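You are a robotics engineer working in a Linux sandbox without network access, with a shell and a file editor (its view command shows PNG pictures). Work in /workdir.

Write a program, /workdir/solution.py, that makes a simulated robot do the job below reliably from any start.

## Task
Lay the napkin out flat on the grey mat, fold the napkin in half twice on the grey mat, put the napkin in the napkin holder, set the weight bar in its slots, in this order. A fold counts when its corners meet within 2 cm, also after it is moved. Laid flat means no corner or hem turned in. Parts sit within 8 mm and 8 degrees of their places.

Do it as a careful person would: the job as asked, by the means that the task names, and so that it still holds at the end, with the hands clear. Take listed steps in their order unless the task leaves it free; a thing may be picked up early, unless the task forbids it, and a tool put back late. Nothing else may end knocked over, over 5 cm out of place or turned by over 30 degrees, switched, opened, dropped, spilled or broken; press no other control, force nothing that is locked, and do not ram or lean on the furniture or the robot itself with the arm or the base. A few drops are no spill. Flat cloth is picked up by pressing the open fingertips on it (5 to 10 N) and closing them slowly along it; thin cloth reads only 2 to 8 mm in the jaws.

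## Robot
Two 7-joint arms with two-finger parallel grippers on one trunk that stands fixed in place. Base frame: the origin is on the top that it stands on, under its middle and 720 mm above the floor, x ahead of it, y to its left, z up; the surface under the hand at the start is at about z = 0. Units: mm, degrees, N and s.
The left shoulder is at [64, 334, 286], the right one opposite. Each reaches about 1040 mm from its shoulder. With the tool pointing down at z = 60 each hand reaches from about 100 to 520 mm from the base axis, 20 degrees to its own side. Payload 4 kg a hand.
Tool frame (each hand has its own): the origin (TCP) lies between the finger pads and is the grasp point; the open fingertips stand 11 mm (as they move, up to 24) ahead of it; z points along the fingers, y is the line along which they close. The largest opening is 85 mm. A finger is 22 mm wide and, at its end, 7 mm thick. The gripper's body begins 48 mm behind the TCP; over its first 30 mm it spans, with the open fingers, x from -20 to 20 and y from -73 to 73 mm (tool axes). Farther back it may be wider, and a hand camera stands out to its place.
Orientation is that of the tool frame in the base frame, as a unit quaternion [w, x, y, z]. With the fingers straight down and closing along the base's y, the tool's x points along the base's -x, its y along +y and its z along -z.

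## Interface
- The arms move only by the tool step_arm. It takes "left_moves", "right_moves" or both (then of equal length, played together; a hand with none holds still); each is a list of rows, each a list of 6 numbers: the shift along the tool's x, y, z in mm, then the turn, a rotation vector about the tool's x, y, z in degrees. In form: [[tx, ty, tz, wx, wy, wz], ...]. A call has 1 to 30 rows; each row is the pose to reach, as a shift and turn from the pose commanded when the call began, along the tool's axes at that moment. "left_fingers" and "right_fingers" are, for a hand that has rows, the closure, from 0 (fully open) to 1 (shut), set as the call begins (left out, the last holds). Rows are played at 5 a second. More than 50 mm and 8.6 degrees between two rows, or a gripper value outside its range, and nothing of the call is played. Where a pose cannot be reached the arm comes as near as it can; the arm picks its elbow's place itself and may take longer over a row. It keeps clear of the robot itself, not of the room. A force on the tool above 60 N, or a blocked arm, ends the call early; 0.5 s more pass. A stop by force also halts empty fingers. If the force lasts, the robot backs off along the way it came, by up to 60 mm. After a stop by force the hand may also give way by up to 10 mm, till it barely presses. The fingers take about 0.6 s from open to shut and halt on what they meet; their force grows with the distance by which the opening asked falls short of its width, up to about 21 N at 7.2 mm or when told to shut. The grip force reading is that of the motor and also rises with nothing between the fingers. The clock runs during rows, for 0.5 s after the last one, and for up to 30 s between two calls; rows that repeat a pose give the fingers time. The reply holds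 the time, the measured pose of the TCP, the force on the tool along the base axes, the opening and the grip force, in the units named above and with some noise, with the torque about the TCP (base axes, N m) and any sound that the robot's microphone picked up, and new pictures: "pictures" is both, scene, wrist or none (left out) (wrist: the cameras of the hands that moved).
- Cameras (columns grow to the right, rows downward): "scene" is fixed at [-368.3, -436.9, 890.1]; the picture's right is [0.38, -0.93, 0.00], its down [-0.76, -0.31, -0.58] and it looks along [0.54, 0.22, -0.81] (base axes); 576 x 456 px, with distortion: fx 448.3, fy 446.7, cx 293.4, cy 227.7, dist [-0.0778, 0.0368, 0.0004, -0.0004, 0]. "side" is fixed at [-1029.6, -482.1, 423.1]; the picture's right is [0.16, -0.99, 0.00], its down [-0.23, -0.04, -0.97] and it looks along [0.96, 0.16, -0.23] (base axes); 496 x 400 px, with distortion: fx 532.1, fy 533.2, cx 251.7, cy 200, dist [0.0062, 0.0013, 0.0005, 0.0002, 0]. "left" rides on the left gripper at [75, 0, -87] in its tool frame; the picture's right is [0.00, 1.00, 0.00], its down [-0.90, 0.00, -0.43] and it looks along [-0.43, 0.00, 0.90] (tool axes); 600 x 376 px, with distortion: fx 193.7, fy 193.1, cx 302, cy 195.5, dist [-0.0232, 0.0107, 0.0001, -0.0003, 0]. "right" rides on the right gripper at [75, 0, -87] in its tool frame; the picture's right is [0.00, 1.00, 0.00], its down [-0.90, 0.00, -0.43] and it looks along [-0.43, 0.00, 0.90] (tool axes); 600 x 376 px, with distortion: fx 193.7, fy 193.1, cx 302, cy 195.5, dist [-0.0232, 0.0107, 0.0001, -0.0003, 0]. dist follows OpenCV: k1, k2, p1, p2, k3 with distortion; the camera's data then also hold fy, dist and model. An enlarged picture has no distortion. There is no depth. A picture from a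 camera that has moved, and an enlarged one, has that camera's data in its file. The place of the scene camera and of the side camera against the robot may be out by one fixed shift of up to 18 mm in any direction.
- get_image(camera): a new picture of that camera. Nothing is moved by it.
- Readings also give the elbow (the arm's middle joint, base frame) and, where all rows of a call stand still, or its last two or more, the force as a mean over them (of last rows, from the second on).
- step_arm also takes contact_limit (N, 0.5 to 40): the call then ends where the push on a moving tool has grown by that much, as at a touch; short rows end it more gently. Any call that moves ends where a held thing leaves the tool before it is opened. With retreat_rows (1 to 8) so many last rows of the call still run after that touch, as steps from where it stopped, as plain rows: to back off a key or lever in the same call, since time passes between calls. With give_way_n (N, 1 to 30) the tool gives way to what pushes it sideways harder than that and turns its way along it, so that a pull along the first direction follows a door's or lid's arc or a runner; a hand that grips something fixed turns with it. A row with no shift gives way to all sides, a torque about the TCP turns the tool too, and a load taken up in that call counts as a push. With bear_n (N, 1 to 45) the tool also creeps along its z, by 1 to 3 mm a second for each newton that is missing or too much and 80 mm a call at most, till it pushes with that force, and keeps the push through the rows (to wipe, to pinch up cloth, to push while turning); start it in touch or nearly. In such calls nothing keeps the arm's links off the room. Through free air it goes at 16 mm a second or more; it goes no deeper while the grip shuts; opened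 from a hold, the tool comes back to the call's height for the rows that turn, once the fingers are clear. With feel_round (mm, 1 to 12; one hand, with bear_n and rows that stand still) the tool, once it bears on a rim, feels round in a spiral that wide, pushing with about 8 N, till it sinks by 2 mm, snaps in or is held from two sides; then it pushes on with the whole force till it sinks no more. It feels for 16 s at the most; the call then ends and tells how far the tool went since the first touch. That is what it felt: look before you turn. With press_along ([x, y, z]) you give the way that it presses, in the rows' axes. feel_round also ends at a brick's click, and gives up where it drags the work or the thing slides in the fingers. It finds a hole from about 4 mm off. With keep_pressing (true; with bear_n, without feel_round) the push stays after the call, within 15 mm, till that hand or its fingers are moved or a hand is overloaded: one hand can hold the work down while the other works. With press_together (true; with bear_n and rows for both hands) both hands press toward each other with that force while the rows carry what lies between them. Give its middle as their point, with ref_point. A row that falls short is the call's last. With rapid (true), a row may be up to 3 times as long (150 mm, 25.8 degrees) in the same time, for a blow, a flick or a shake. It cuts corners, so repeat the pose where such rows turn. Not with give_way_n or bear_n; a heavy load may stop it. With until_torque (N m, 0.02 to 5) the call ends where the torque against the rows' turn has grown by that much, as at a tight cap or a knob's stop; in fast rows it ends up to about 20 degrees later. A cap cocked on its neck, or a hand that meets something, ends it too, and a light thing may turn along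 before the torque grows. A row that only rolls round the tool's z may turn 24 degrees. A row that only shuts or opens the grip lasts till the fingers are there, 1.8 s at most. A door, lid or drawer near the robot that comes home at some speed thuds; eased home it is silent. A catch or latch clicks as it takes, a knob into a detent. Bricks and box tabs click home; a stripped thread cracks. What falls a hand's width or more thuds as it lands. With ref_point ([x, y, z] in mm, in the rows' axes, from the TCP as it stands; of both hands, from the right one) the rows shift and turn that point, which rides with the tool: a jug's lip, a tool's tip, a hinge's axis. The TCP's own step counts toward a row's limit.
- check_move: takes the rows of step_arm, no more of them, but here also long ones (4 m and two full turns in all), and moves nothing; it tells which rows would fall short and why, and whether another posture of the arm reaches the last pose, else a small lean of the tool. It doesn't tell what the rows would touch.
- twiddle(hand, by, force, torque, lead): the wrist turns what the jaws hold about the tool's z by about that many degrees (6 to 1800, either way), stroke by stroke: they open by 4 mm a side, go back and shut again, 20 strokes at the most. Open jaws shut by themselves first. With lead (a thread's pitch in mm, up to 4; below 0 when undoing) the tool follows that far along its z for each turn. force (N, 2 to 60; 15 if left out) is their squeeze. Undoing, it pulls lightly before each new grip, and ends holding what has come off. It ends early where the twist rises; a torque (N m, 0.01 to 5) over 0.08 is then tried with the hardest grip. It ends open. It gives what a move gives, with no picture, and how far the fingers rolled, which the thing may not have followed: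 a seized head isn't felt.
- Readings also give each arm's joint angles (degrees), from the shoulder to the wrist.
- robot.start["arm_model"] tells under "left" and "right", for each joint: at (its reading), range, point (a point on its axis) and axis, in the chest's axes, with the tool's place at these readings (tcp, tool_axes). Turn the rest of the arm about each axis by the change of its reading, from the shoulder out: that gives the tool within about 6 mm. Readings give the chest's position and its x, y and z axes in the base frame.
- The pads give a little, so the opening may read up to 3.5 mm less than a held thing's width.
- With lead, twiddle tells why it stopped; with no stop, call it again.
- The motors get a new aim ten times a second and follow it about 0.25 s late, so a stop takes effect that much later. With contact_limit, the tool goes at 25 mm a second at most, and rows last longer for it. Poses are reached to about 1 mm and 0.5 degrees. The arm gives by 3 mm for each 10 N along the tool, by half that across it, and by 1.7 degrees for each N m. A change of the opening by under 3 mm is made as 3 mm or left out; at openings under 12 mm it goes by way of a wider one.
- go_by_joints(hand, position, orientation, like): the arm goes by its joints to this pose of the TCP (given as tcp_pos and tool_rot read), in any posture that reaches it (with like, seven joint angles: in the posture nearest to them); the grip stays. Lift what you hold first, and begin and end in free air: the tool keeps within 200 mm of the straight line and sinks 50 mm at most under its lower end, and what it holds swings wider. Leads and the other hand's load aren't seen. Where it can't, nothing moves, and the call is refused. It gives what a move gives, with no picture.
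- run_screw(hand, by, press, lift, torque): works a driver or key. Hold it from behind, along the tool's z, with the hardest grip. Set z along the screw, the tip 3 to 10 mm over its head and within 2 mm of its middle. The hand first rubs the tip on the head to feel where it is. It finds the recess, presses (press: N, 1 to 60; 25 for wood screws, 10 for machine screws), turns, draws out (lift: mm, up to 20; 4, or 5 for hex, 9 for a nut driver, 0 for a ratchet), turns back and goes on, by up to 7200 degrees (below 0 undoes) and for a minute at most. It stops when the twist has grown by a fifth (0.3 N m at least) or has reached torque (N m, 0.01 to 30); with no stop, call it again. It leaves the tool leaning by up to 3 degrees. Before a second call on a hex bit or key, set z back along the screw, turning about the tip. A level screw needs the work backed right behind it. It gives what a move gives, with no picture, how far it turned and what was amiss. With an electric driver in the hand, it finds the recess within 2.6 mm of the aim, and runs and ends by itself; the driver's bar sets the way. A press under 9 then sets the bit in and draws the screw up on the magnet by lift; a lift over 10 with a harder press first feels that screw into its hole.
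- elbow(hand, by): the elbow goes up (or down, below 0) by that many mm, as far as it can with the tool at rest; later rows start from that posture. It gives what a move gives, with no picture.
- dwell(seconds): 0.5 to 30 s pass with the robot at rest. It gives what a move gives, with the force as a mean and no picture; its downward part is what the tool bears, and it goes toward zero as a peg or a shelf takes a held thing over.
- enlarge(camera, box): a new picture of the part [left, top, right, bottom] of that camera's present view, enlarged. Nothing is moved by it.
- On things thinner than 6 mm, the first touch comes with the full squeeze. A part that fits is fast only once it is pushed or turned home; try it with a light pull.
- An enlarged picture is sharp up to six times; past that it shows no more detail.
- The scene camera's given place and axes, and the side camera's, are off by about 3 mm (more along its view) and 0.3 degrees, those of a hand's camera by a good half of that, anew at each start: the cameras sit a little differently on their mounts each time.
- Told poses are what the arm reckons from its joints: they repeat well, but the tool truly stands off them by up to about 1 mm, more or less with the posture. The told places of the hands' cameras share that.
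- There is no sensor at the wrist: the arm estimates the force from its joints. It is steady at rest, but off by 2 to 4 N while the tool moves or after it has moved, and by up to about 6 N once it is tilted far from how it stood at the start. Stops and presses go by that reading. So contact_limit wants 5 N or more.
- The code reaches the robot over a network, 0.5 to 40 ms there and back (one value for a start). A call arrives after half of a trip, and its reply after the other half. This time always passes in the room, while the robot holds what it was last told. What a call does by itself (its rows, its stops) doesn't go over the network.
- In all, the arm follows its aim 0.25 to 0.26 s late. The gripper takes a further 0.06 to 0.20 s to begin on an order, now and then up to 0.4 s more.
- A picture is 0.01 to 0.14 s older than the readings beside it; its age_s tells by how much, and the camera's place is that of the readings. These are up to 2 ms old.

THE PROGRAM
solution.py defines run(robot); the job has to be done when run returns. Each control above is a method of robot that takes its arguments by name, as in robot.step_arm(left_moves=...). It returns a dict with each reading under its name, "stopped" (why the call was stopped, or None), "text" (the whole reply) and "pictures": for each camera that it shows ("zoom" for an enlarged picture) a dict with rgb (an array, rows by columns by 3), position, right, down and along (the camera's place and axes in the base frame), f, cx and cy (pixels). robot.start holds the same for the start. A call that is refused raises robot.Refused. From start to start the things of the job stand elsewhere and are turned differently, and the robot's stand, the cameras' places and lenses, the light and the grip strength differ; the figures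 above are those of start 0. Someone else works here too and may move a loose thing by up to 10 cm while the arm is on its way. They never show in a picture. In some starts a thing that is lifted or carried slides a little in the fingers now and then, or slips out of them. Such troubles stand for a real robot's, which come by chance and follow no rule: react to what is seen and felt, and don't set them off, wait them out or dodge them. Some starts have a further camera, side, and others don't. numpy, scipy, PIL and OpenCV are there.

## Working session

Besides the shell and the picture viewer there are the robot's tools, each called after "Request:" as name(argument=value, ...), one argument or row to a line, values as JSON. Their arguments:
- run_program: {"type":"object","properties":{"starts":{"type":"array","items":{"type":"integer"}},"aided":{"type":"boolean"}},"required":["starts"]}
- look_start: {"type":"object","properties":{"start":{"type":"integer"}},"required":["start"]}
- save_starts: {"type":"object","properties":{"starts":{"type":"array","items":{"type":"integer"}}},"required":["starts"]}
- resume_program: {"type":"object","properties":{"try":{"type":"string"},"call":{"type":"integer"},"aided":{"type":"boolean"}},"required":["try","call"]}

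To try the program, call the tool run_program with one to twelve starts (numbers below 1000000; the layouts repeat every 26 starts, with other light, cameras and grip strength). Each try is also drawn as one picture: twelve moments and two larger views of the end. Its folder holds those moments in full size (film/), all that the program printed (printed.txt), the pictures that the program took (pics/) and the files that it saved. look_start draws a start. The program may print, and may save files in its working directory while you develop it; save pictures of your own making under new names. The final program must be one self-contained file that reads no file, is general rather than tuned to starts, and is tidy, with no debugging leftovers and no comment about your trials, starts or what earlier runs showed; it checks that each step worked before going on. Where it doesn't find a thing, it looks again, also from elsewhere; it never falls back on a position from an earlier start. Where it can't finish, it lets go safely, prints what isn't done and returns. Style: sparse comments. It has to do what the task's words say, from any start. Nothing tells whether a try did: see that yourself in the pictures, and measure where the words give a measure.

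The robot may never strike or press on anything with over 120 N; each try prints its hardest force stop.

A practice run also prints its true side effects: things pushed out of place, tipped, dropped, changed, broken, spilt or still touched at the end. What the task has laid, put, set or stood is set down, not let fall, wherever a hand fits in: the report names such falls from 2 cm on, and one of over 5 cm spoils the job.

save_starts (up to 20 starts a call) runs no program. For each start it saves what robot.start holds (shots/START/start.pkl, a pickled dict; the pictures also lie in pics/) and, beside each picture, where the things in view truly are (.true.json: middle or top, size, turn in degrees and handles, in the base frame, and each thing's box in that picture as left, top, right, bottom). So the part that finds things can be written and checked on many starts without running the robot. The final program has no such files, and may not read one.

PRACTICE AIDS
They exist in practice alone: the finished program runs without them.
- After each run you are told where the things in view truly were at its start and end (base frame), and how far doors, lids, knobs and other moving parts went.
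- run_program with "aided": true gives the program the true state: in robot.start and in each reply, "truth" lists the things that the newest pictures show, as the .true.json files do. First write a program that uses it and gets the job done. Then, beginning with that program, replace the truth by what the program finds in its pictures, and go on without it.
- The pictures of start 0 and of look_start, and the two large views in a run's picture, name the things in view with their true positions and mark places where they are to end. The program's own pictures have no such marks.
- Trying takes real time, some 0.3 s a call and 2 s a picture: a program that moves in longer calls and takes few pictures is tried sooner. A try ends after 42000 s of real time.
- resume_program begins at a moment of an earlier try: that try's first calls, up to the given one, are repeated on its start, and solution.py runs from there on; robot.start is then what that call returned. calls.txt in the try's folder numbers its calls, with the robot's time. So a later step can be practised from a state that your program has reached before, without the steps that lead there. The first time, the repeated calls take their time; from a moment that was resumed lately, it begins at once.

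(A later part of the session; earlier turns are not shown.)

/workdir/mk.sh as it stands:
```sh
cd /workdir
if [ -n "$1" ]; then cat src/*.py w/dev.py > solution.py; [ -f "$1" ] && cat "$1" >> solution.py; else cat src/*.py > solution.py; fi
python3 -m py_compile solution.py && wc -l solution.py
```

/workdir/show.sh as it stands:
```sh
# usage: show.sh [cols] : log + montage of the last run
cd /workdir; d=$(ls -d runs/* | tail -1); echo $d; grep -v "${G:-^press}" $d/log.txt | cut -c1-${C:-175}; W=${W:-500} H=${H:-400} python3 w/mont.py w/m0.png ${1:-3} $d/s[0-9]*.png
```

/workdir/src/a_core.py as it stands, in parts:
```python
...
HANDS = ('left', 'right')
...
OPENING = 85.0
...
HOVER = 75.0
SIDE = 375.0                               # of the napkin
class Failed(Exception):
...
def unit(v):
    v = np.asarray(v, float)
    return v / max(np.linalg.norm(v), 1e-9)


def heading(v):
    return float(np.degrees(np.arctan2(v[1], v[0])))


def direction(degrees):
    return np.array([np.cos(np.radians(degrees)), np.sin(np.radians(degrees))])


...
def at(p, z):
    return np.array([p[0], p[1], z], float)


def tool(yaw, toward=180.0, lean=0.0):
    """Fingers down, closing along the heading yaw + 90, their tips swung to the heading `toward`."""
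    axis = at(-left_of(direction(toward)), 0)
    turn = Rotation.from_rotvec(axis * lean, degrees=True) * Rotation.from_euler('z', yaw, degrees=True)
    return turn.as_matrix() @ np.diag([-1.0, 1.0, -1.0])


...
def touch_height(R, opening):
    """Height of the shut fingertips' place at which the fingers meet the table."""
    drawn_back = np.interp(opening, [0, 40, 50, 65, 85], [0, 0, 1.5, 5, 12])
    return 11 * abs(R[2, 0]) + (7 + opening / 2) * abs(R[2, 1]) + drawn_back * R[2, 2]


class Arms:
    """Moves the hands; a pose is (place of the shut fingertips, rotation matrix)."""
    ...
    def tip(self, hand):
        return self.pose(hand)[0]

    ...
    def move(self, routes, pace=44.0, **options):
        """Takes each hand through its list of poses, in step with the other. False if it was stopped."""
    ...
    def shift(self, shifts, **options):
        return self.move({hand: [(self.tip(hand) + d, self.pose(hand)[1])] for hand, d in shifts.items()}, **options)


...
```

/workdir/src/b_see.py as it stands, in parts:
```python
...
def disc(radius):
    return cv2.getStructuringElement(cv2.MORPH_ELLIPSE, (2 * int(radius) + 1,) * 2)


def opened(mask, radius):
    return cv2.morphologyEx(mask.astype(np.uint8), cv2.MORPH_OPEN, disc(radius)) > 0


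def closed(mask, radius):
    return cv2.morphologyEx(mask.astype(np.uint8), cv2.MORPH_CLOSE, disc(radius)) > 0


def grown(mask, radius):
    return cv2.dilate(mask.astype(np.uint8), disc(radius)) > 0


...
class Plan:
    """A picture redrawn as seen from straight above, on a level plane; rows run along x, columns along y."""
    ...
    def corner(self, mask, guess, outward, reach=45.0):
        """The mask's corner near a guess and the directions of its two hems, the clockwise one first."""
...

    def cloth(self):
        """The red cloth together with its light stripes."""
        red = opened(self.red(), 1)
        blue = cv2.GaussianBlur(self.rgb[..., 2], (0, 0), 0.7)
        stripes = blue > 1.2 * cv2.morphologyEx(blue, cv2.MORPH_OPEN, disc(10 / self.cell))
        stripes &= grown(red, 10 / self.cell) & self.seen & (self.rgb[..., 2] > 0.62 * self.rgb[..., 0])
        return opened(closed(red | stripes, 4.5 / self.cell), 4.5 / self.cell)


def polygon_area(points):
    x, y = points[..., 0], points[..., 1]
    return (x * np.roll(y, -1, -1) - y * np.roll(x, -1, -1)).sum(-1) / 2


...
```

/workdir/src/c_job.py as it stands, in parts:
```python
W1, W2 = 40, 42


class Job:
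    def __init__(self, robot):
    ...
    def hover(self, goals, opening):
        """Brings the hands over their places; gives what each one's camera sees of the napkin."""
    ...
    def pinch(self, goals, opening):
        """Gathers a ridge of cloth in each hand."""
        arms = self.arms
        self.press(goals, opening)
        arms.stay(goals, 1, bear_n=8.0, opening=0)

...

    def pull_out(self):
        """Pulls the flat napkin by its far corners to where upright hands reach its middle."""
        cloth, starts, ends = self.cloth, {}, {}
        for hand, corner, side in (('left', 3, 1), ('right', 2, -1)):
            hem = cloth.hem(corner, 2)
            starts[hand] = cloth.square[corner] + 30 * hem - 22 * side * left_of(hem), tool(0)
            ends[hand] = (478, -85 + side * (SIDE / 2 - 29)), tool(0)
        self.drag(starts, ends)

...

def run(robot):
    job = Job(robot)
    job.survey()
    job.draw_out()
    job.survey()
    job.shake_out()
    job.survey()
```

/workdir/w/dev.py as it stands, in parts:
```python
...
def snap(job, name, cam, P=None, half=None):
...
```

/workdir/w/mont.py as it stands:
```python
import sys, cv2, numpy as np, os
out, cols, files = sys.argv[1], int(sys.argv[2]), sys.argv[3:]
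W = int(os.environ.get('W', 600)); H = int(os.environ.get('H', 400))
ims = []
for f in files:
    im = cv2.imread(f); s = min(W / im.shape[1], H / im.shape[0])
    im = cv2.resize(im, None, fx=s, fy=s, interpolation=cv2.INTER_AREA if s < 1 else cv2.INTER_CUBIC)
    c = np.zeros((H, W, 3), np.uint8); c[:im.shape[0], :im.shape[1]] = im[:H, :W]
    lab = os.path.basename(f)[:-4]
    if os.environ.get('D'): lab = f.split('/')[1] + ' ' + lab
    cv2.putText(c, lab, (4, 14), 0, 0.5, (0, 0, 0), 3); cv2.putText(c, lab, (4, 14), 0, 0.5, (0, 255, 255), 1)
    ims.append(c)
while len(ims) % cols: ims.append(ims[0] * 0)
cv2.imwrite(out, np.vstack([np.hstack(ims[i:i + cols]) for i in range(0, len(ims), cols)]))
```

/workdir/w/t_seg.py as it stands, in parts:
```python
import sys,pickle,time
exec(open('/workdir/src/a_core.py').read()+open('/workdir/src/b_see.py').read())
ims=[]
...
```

View /workdir/w/m0.png

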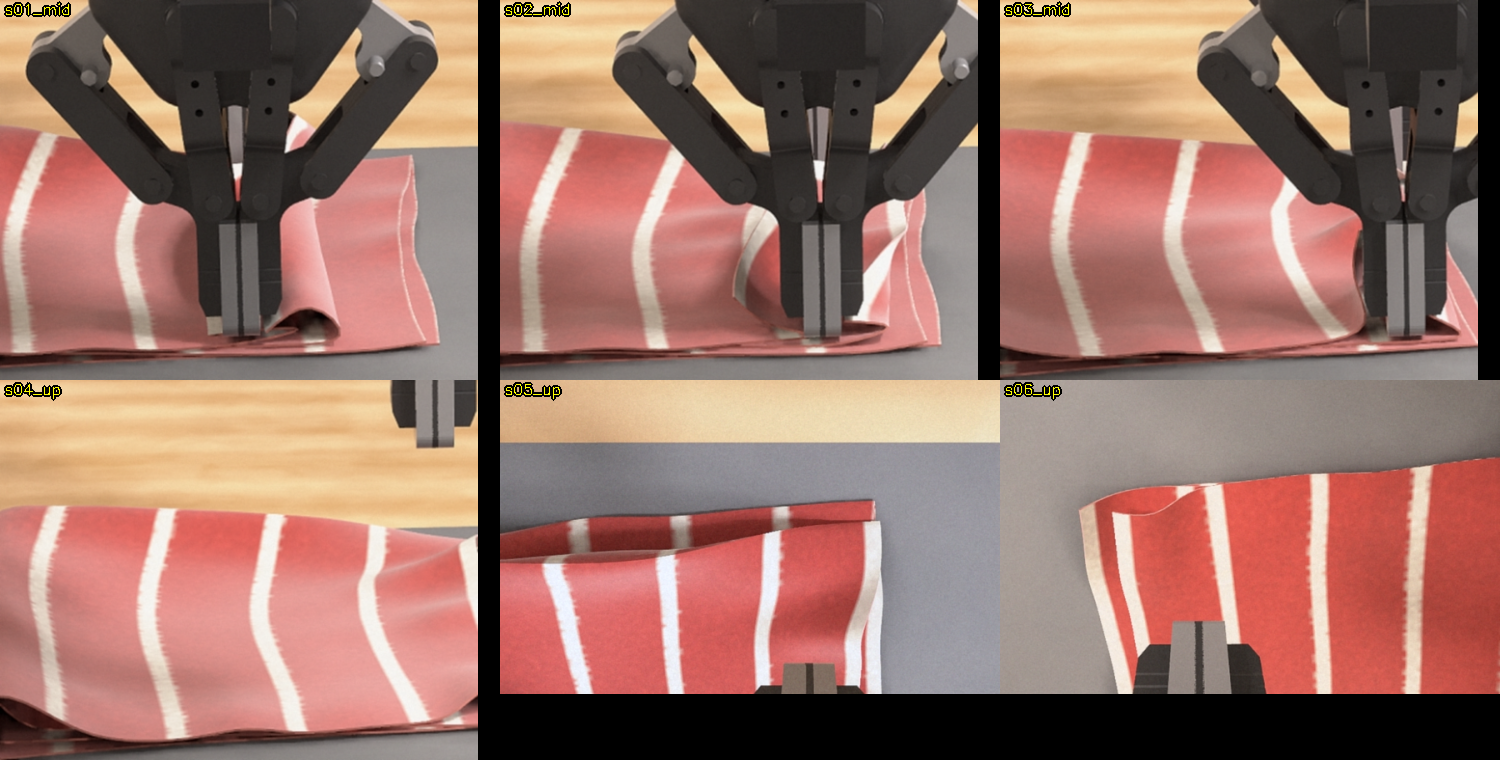

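```bash
cd /workdir
python3 - <<'EOF'
import re
p='/workdir/src/b_see.py'; s=open(p).read()
old=s[s.index("    def cloth(self):"):s.index("def polygon_area")]
new='''    def cloth(self):
        """The red cloth together with its light stripes."""
        red = opened(self.red(), 1)
        r, _, b = cv2.GaussianBlur(self.rgb, (0, 0), 0.7).transpose(2, 0, 1).copy()
        spread = 6 / self.cell
        shade = cv2.GaussianBlur(r * red, (0, 0), spread) / (cv2.GaussianBlur(red.astype(np.float32), (0, 0), spread) + 1e-6)
        stripes = b > 1.2 * cv2.morphologyEx(b, cv2.MORPH_OPEN, disc(10 / self.cell))
        stripes &= grown(red, 10 / self.cell) & self.seen & (b > 0.62 * r) & (r > 0.88 * shade)
        return opened(closed(red | stripes, 4.5 / self.cell), 4.5 / self.cell)


'''
s=s.replace(old,new); open(p,'w').write(s)
p='/workdir/src/c_job.py'; s=open(p).read()
s=s.replace("W1, W2 = 40, 42\n\n\n","")
old=s[s.index("    def pull_out(self):"):s.index("def run(robot):")]
new='''    def corner(self, hand, guess, outward):
        """A corner of the napkin in the hand's newest picture."""
        plan = Plan(self.arms.now['pictures'][hand], guess - 110, guess + 110, 1.5, 0.75)
        found = plan.corner(plan.cloth(), guess, unit(outward))
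        if found is None:
            raise Failed('a corner is not where it was expected')
        return found[0]

    def plough(self, corners, inward, sides, yaws, span, inset):
        """Takes two corners: one finger pins the cloth while the other pushes the hem up into a ridge."""
        opening = span + 6

        def goals():
            return {hand: (p + (span - opening / 2) * inward - inset * sides[hand], tool(yaws[hand], heading(inward), 1.8))
                    for hand, p in corners.items()}
        self.hover(goals(), opening)
        corners = {hand: self.corner(hand, p, sides[hand] - inward) for hand, p in corners.items()}
        self.pinch(goals(), opening)
        return {hand: self.arms.tip(hand)[2] for hand in corners}

    def lay_on(self, corners, onward, sides, yaws, span, inset, floors):
        """Lets the held ridges go just short of two corners and strokes them flat onto these."""
        arms = self.arms

        def route(*stations):
            return {hand: [(at(p + ahead * onward - inset * sides[hand], floors[hand] + z), tool(yaws[hand]))
                           for ahead, z in stations] for hand, p in corners.items()}
        arms.move(route((-span - 40, 50), (-span, 14)), pace=22)
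        arms.stay(corners, 1, opening=OPENING)
        low = 3.5 - touch_height(tool(0), OPENING)
        arms.move(route((-span - 15, 12), (-span - 15, low), (55, low), (70, 15), (40, HOVER)), pace=15)

    def first_fold(self):
        """Hangs the napkin by its far corners, lays the free half down and the held half on top of it."""
        arms, span, inset, middle = self.arms, 30, 7.5, -105
        sides = {'left': direction(90), 'right': direction(270)}
        yaws = dict.fromkeys(HANDS, 90)
        corners = {'left': self.cloth.square[3], 'right': self.cloth.square[2]}
        floors = self.plough(corners, direction(180), sides, yaws, span, inset)

        def route(*stations):
            return {hand: [((x, middle + sides[hand][1] * (SIDE / 2 - inset - 1), z), tool(90, 180, lean))
                           for x, z, lean in stations] for hand in HANDS}
        arms.shift({hand: (-10, 0, 40) for hand in HANDS}, pace=20)
        arms.move(route((400, 170, 0), (400, 300, 0), (435, 372, 0)), pace=35)
        arms.move(route((410, 337, 0), (350, 312, 0), (260, 232, 12), (170, 140, 24)), pace=28)
        arms.move(route((230, 150, 12), (290, 110, 0)), pace=28, pictures='wrist')
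        corners = {hand: self.corner(hand, np.array([408, middle + side[1] * SIDE / 2]), side + direction(0))
                   for hand, side in sides.items()}
        self.lay_on(corners, direction(0), sides, yaws, span - 2, inset, floors)
        return corners

    def second_fold(self, far):
        """Carries the right end of the strip over onto its left end."""
        arms, span, inset = self.arms, 61, 10
        sides = {'left': direction(180), 'right': direction(0)}
        yaws = {'left': 0, 'right': 179.9}
        corners = {'left': far['right'] - [SIDE / 2 - 3, 0], 'right': far['right']}
        arms.move({'left': [((300, 0, 110), tool(45))], 'right': [((410, -280, 90), tool(135))]})
        floors = self.plough(corners, direction(90), sides, yaws, span, inset)
        start = {hand: arms.tip(hand) for hand in HANDS}

        def route(*stations):
            return {hand: [(at(start[hand] + [0, along, 0], z), tool(yaws[hand])) for along, z in stations] for hand in HANDS}
        arms.move(route((12, 40)), pace=20)
        arms.move(route((45, 80), (125, 105), (170, 95)), pace=28, pictures='wrist')
        ends = {'left': far['left'] - [SIDE / 2 - 3, 35], 'right': far['left'] - [0, 35]}
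        ends = {hand: self.corner(hand, p, sides[hand] + direction(90)) for hand, p in ends.items()}
        self.lay_on(ends, direction(90), sides, yaws, span + 6, inset, floors)
        return ends


'''
s=s.replace(old,new); open(p,'w').write(s)
EOF
cat > w/e1.py <<'EOF'
_move=Arms.move
def run(robot):
    job=Job(robot); arms=job.arms
    _stay=arms.stay
    def stay(hands,rows=1,**o):
        if o.get('opening')==OPENING: snap(job,'down','right',arms.tip('right'),70)
        r=_stay(hands,rows,**o)
        if o.get('opening')==OPENING: snap(job,'open','right',arms.tip('right'),70); snap(job,'open','left',arms.tip('left'),70)
        return r
    arms.stay=stay
    e=job.second_fold({'left':np.array([413.,74]),'right':np.array([408.,-297])})
    snap(job,'up','right',at(e['right'],5),70)
    snap(job,'up','left',at(e['left'],5),70)
    snap(job,'up','scene',(310,-40,5),170)
EOF
sh mk.sh w/e1.py
```

```text
578 solution.py
```

Request:
resume_program(
  try="045_start12",
  call=50,
  aided=true,
)

```text
start 12: the program ran to its end; ended at 111 s after 23 calls; force stops 0; side effects: none; picture: runs/051_start12/film.png
truly, at the start (base frame, mm): napkin middle [193.0, -150.0, 11.0], its own corners [[129.0, 37.0, 1.0], [25.0, -216.0, 1.0], [153.0, -303.0, 2.0], [294.0, -48.0, 3.0]], 53% lying open; grey mat top [182.0, -180.0, 0.0], turned -90.0 degrees; napkin holder top [100.0, -580.0, 4.0], turned -90.0 degrees; weight bar middle [278.0, -510.0, 17.0], turned 93.0 degrees; napkin holder middle [100.0, -580.0, 21.0], turned -90.0 degrees
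truly, at the end (base frame, mm): napkin middle [326.0, -41.0, 5.0], its own corners [[412.0, 54.0, 1.0], [414.0, 12.0, 20.0], [405.0, 9.0, 28.0], [408.0, 51.0, 2.0]], 24% lying open; grey mat top [182.0, -180.0, 0.0], turned -90.0 degrees; napkin holder top [100.0, -580.0, 4.0], turned -90.0 degrees; weight bar middle [278.0, -510.0, 17.0], turned 93.0 degrees; plate rack leaflet middle [404.0, 120.0, -172.0], turned -90.0 degrees
```

```bash
cd /workdir && W=400 H=280 sh show.sh 4
```

```text
runs/051_start12
second_fold:6    t85.8 r28 l[301,-1,110] F[0,2,2] w84.8 r[411,-280,90] F[1,1,-1] w85.2 | [[416,75,1],[411,-297,1],[405,-294,9],[411,72,2]] 0.51 16.0
hover:7          t88.4 r31 l[233,-270,75] F[1,1,2] w66.8 r[397,-269,75] F[0,0,-2] w67.2 | [[416,75,1],[411,-297,1],[405,-294,9],[411,72,2]] 0.51 16.0
   CORNER [ 224. -297.] ([225.3, -301.2], 0, 87)
   CORNER [ 408. -297.] ([410.3, -292.6], 74, -176)
pinch:1          t98.0 r76 l[237,-275,1] F[1,4,8] w6.0 r[400,-265,2] F[-1,-1,8] w3.2 | [[409,50,1],[407,-266,3],[401,-266,7],[404,46,2]] 0.44 32.0
second_fold:3    t99.1 r84 l[236,-262,35] F[1,3,2] w2.4 r[400,-253,37] F[0,0,0] w2.8 | [[411,48,1],[406,-254,38],[401,-254,42],[406,44,2]] 0.42 67.0
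second_fold:7    t101.8 r102 l[237,-105,94] F[2,2,1] w2.4 r[401,-96,94] F[-1,2,0] w2.8 | [[411,48,1],[407,-96,96],[402,-97,99],[406,45,2]] 0.27 124.0
   CORNER [228.  39.] ([227.2, 49.9], -90, -16)
   CORNER [413.  39.] ([411.7, 49.9], -180, -90)
lay_on:6         t103.6 r115 l[237,-17,16] F[2,0,3] w2.4 r[401,-17,16] F[-2,0,2] w3.2 | [[412,51,1],[408,-18,17],[403,-18,21],[407,48,2]] 0.24 46.0
lay_on:1         t105.1 r124 l[236,-18,16] F[1,-1,1] w84.8 r[401,-17,16] F[0,1,1] w85.2 | [[412,54,1],[414,12,20],[405,9,28],[408,51,2]] 0.24 28.0
lay_on:20        t110.5 r134 l[237,91,76] F[1,1,0] w84.8 r[401,90,76] F[0,0,-1] w85.2 | [[412,54,1],[414,12,20],[405,9,28],[408,51,2]] 0.24 28.0
```

View /workdir/w/m0.png

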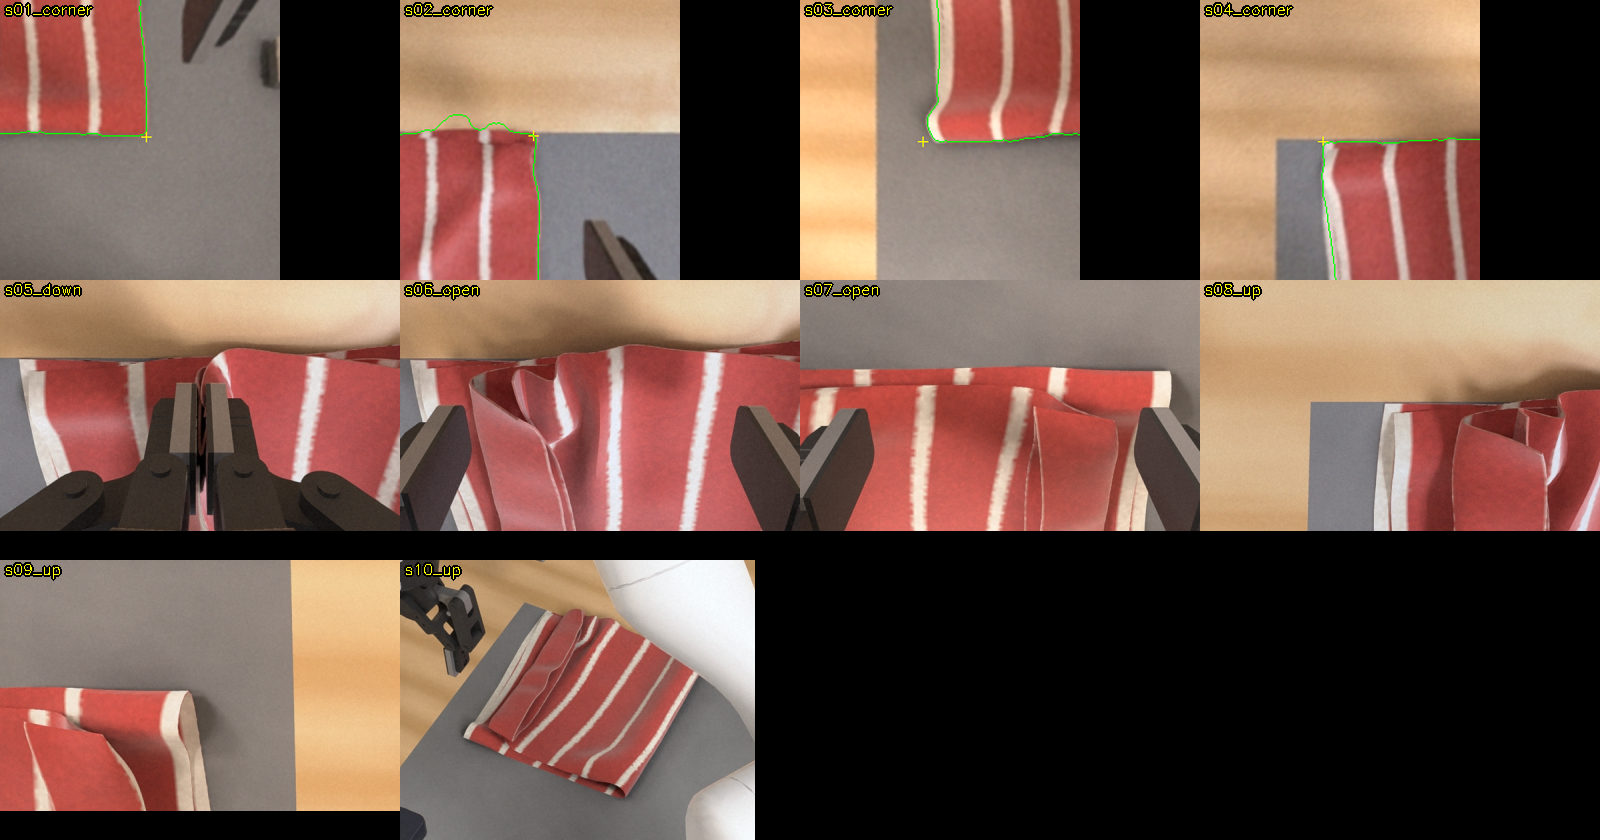

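```bash
cd /workdir && cat mk.sh show.sh && wc -l src/* w/dev.py w/e1.py
```

```text
cd /workdir
if [ -n "$1" ]; then cat src/*.py w/dev.py > solution.py; [ -f "$1" ] && cat "$1" >> solution.py; else cat src/*.py > solution.py; fi
python3 -m py_compile solution.py && wc -l solution.py
# usage: show.sh [cols] : log + montage of the last run
cd /workdir; d=$(ls -d runs/* | tail -1); echo $d; grep -v "${G:-^press}" $d/log.txt | cut -c1-${C:-175}; W=${W:-500} H=${H:-400} python3 w/mont.py w/m0.png ${1:-3} $d/s[0-9]*.png
  137 src/a_core.py
  168 src/b_see.py
  182 src/c_job.py
   77 w/dev.py
   14 w/e1.py
  578 total
```

```bash
cd /workdir && cat src/a_core.py src/b_see.py
```

```text
"""Lay a napkin flat, fold it twice, put it in its holder and set the weight bar on it."""
from itertools import combinations

import cv2
import numpy as np
from scipy.spatial.transform import Rotation

HANDS = ('left', 'right')
TIP = 24.0                                 # shut fingertips ahead of the TCP
WRIST = 333.0                              # wrist behind the shut fingertips
CAMERA = np.array([75.0, 0.0, -87.0])      # hand camera in the tool frame
OPENING = 85.0
BASES = {'left': np.array([60.0, 330.0]), 'right': np.array([60.0, -330.0])}
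BASE_RADIUS = 46.0                         # of the arms' feet and of the trunk's foot
HOVER = 75.0
SIDE = 375.0                               # of the napkin


class Failed(Exception):
    pass


def unit(v):
    v = np.asarray(v, float)
    return v / max(np.linalg.norm(v), 1e-9)


def heading(v):
    return float(np.degrees(np.arctan2(v[1], v[0])))


def direction(degrees):
    return np.array([np.cos(np.radians(degrees)), np.sin(np.radians(degrees))])


def left_of(v):
    return np.array([-v[1], v[0]])


def wrap(degrees, low, period=180.0):
    return (degrees - low) % period + low


def at(p, z):
    return np.array([p[0], p[1], z], float)


def tool(yaw, toward=180.0, lean=0.0):
    """Fingers down, closing along the heading yaw + 90, their tips swung to the heading `toward`."""
    axis = at(-left_of(direction(toward)), 0)
    turn = Rotation.from_rotvec(axis * lean, degrees=True) * Rotation.from_euler('z', yaw, degrees=True)
    return turn.as_matrix() @ np.diag([-1.0, 1.0, -1.0])


def reachable(hand, p, yaw, free=False):
    """The most upright tool that reaches p; unless free, it leans only about its closing axis."""
    out = np.asarray(p[:2]) - BASES[hand]
    back = unit(out) if free else direction(yaw) * np.sign(direction(yaw) @ out)
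    for lean in range(0, 41):
        if np.linalg.norm(out + back * WRIST * np.sin(np.radians(lean))) > 268:
            return tool(yaw, heading(-back), lean)
    return None


def touch_height(R, opening):
    """Height of the shut fingertips' place at which the fingers meet the table."""
    drawn_back = np.interp(opening, [0, 40, 50, 65, 85], [0, 0, 1.5, 5, 12])
    return 11 * abs(R[2, 0]) + (7 + opening / 2) * abs(R[2, 1]) + drawn_back * R[2, 2]


class Arms:
    """Moves the hands; a pose is (place of the shut fingertips, rotation matrix)."""

    def __init__(self, robot):
        self.robot = robot
        self.now = robot.start

    def pose(self, hand):
        w, x, y, z = self.now[hand + '_tool_rot']
        R = Rotation.from_quat([x, y, z, w]).as_matrix()
        return np.array(self.now[hand + '_tcp_pos'], float) + TIP * R[:, 2], R

    def tip(self, hand):
        return self.pose(hand)[0]

    def width(self, hand):
        return self.now[hand + '_grip_width']

    def force(self, hand):
        return np.array(self.now[hand + '_wrist_force'], float)

    def step(self, rows, opening=None, **options):
        for hand, moves in rows.items():
            options[hand + '_moves'] = moves
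            if opening is not None:
                options[hand + '_fingers'] = float(1 - opening / OPENING)
        self.now = self.robot.step_arm(**options)
        return not self.now['stopped']

    def stay(self, hands, rows=1, **options):
        return self.step({hand: [[0.0] * 6] * rows for hand in hands}, **options)

    def move(self, routes, pace=44.0, **options):
        """Takes each hand through its list of poses, in step with the other. False if it was stopped."""
        paths = {hand: [self.pose(hand)] for hand in routes}
        for leg in range(max(map(len, routes.values()))):
            legs, count = {}, 1
            for hand, route in routes.items():
                p0, R0 = paths[hand][-1]
                p1, R1 = route[min(leg, len(route) - 1)]
                turn = Rotation.from_matrix(R0.T @ R1).as_rotvec()
                legs[hand] = p0, p1 - p0, R0, turn
                count = max(count, np.linalg.norm(p1 - p0) / pace, np.degrees(np.linalg.norm(turn)) / 7.8)
            count = int(np.ceil(count))
            for hand, (p0, shift, R0, turn) in legs.items():
                paths[hand] += [(p0 + shift * k / count, R0 @ Rotation.from_rotvec(turn * k / count).as_matrix())
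                                for k in range(1, count + 1)]
        total = len(next(iter(paths.values())))
        for first in range(1, total, 30):
            rows = {hand: self.rows(hand, path[first:first + 30]) for hand, path in paths.items()}
            if not self.step(rows, **options):
                return False
        return True

    def rows(self, hand, path):
        p0, R0 = self.pose(hand)
        return [[*map(float, R0.T @ (p - TIP * R[:, 2] - p0 + TIP * R0[:, 2])),
                 *map(float, Rotation.from_matrix(R0.T @ R).as_rotvec(degrees=True))] for p, R in path]

    def shift(self, shifts, **options):
        return self.move({hand: [(self.tip(hand) + d, self.pose(hand)[1])] for hand, d in shifts.items()}, **options)


def camera_pose(place, R):
    return np.asarray(place, float) - R @ CAMERA + TIP * R[:, 2], R


def project(picture, points):
    axes = np.array([picture['right'], picture['down'], picture['along']], float)
    q = (np.asarray(points, float) - picture['position']) @ axes.T
    x, y = (q[..., i] / np.maximum(q[..., 2], 1e-3) for i in (0, 1))
    if picture.get('dist') is not None:
        k1, k2, p1, p2, k3 = picture['dist']
        r2 = np.minimum(x * x + y * y, 6.0)
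        k = 1 + r2 * (k1 + r2 * (k2 + r2 * k3))
        x, y = (x * k + 2 * p1 * x * y + p2 * (r2 + 2 * x * x), y * k + p1 * (r2 + 2 * y * y) + 2 * p2 * x * y)
    return np.stack([picture['cx'] + picture['f'] * x, picture['cy'] + picture.get('fy', picture['f']) * y], -1)


def disc(radius):
    return cv2.getStructuringElement(cv2.MORPH_ELLIPSE, (2 * int(radius) + 1,) * 2)


def opened(mask, radius):
    return cv2.morphologyEx(mask.astype(np.uint8), cv2.MORPH_OPEN, disc(radius)) > 0


def closed(mask, radius):
    return cv2.morphologyEx(mask.astype(np.uint8), cv2.MORPH_CLOSE, disc(radius)) > 0


def grown(mask, radius):
    return cv2.dilate(mask.astype(np.uint8), disc(radius)) > 0


def largest(mask):
    count, labels, stats, _ = cv2.connectedComponentsWithStats(mask.astype(np.uint8))
    return labels == 1 + np.argmax(stats[1:, cv2.CC_STAT_AREA]) if count > 1 else mask


class Plan:
    """A picture redrawn as seen from straight above, on a level plane; rows run along x, columns along y."""

    def __init__(self, picture, low, high, z=0.0, cell=1.5):
        self.low, self.cell = np.array(low, float), cell
        x, y = np.meshgrid(np.arange(low[0], high[0], cell), np.arange(low[1], high[1], cell), indexing='ij')
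        self.xy = np.stack([x, y], -1)
        uv = project(picture, np.stack([x, y, np.full_like(x, z)], -1)).astype(np.float32)
        height, width = picture['rgb'].shape[:2]
        self.uv = uv
        self.seen = (uv > 1).all(-1) & (uv < [width - 2, height - 2]).all(-1)
        self.rgb = cv2.remap(np.asarray(picture['rgb'], np.float32), uv[..., 0], uv[..., 1], cv2.INTER_LINEAR,
                             borderMode=cv2.BORDER_REPLICATE) + 4

    def outline(self, mask):
        contours, _ = cv2.findContours(mask.astype(np.uint8), cv2.RETR_EXTERNAL, cv2.CHAIN_APPROX_NONE)
        return max(contours, key=len)[:, 0, ::-1] * self.cell + self.low

    def sample(self, values, points):
        cells = ((np.asarray(points) - self.low) / self.cell).astype(np.float32)
        return cv2.remap(values.astype(np.float32), cells[..., 1], cells[..., 0], cv2.INTER_LINEAR)

    def extent(self, mask, p, way):
        """How far the mask reaches from p, backward and forward along a direction."""
        steps = np.arange(0, 228, 0.5)
        band = p + np.arange(-8, 9, 2)[:, None, None] * left_of(way)
        reach = []
        for sign in (-1, 1):
            covered = self.sample(mask, band + sign * steps[:, None] * way) > 0.5
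            reach.append(sign * np.cumprod(covered, 1).sum(1).mean() * 0.5)
        return reach

    def corner(self, mask, guess, outward, reach=45.0):
        """The mask's corner near a guess and the directions of its two hems, the clockwise one first."""
        contours, _ = cv2.findContours(mask.astype(np.uint8), cv2.RETR_EXTERNAL, cv2.CHAIN_APPROX_NONE)
        points = np.concatenate([np.zeros((0, 2))] + [c[:, 0, ::-1] for c in contours if len(c) > 80])
        points = points * self.cell + self.low
        near = points[np.linalg.norm(points - guess, axis=1) < reach]
        if len(near) < 20:
            return None
        tip = near[np.argmax(near @ outward)]
        away = np.linalg.norm(points - tip, axis=1)
        lines = []
        for side in (1, -1):
            hem = points[(away > 7) & (away < 36) & (side * (points - tip) @ left_of(outward) > 0)]
            if len(hem) < 10:
                return None
            line = cv2.fitLine(hem.astype(np.float32), cv2.DIST_HUBER, 1.0, 0.01, 0.01)[:, 0].astype(float)
            lines.append((line[2:], line[:2] * np.sign(line[:2] @ (line[2:] - tip))))
        (a, u), (b, v) = lines
        if abs(u @ v) > 0.6:
            return None
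        crossing = a + np.linalg.solve(np.array([u, -v]).T, b - a)[0] * u
        return (crossing if np.linalg.norm(crossing - tip) < 8 else tip), u, v

    def red(self):
        r, g, b = np.log(cv2.GaussianBlur(self.rgb, (0, 0), 0.7)).transpose(2, 0, 1)
        return (r + b - 2 * g > 0.26) & (r - g > 0.3) & (r > np.log(35)) & self.seen

    def cloth(self):
        """The red cloth together with its light stripes."""
        red = opened(self.red(), 1)
        r, _, b = cv2.GaussianBlur(self.rgb, (0, 0), 0.7).transpose(2, 0, 1).copy()
        spread = 6 / self.cell
        shade = cv2.GaussianBlur(r * red, (0, 0), spread) / (cv2.GaussianBlur(red.astype(np.float32), (0, 0), spread) + 1e-6)
        stripes = b > 1.2 * cv2.morphologyEx(b, cv2.MORPH_OPEN, disc(10 / self.cell))
        stripes &= grown(red, 10 / self.cell) & self.seen & (b > 0.62 * r) & (r > 0.88 * shade)
        return opened(closed(red | stripes, 4.5 / self.cell), 4.5 / self.cell)


def polygon_area(points):
    x, y = points[..., 0], points[..., 1]
    return (x * np.roll(y, -1, -1) - y * np.roll(x, -1, -1)).sum(-1) / 2


class Cloth:
    """The napkin's outline. Corners go near-left, near-right, far-right, far-left; side i starts at corner i."""

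    def __init__(self, plan, mask):
        self.outline = plan.outline(mask)
        if polygon_area(self.outline) < 0:
            self.outline = self.outline[::-1]
        self.area = polygon_area(self.outline)
        self.contour = self.outline.astype(np.float32)
        hull = cv2.approxPolyDP(cv2.convexHull(self.contour), 2.0, True)[:, 0].astype(float)
        if len(hull) < 4:
            hull = cv2.convexHull(self.contour)[:, 0].astype(float)
        fours = hull[np.array(list(combinations(range(len(hull)), 4)))]
        four = fours[np.argmax(np.abs(polygon_area(fours)))]
        if polygon_area(four) < 0:
            four = four[::-1]
        sides = np.array([unit(v) for v in np.roll(four, -1, 0) - four])
        self.corners = np.roll(four, -np.argmax(np.roll(sides[:, 1], 2) - sides[:, 1]), 0)
        self.lengths = np.linalg.norm(np.roll(self.corners, -1, 0) - self.corners, axis=1)
        self.centre = self.corners.mean(0)
        self.square = np.array([self.sharp_corner(i) for i in range(4)])

    def side_points(self, i):
        a, b = (np.argmin(np.linalg.norm(self.outline - self.corners[k % 4], axis=1)) for k in (i, i + 1))
        return np.roll(self.outline, -a, 0)[:(b - a) % len(self.outline) + 1]

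    def sharp_corner(self, i):
        """Where the two hems that meet at a corner cross."""
        lines = []
        for side in (i - 1, i):
            points = self.side_points(side)
            away = np.linalg.norm(points - self.corners[i], axis=1)
            points = points[(away > 10) & (away < 60)].astype(np.float32)
            if len(points) < 5:
                return self.corners[i]
            lines.append(cv2.fitLine(points, cv2.DIST_HUBER, 1.5, 0.01, 0.01)[:, 0].astype(float))
        a, b = lines
        t = np.linalg.lstsq(np.array([a[:2], -b[:2]]).T, b[2:] - a[2:], rcond=1e-2)[0]
        crossing = a[2:] + t[0] * a[:2]
        return crossing if np.linalg.norm(crossing - self.corners[i]) < 15 else self.corners[i]

    def depth(self, p):
        """How far p lies inside the outline."""
        return cv2.pointPolygonTest(self.contour, (float(p[0]), float(p[1])), True)

    def inside(self, p, depth):
        """The first point from p toward the middle that lies so deep inside the outline."""
        way = unit(self.centre - p)
        for t in np.arange(0, np.linalg.norm(self.centre - p), 2.0):
            if self.depth(p + t * way) >= depth:
                return p + t * way
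        return self.centre

    def hem(self, corner, side, reach=70.0):
        """The direction in which a side leaves one of its corners."""
        points = self.side_points(side)
        near = np.linalg.norm(points - self.corners[corner], axis=1) < reach
        return unit(points[near].mean(0) - self.corners[corner])
```

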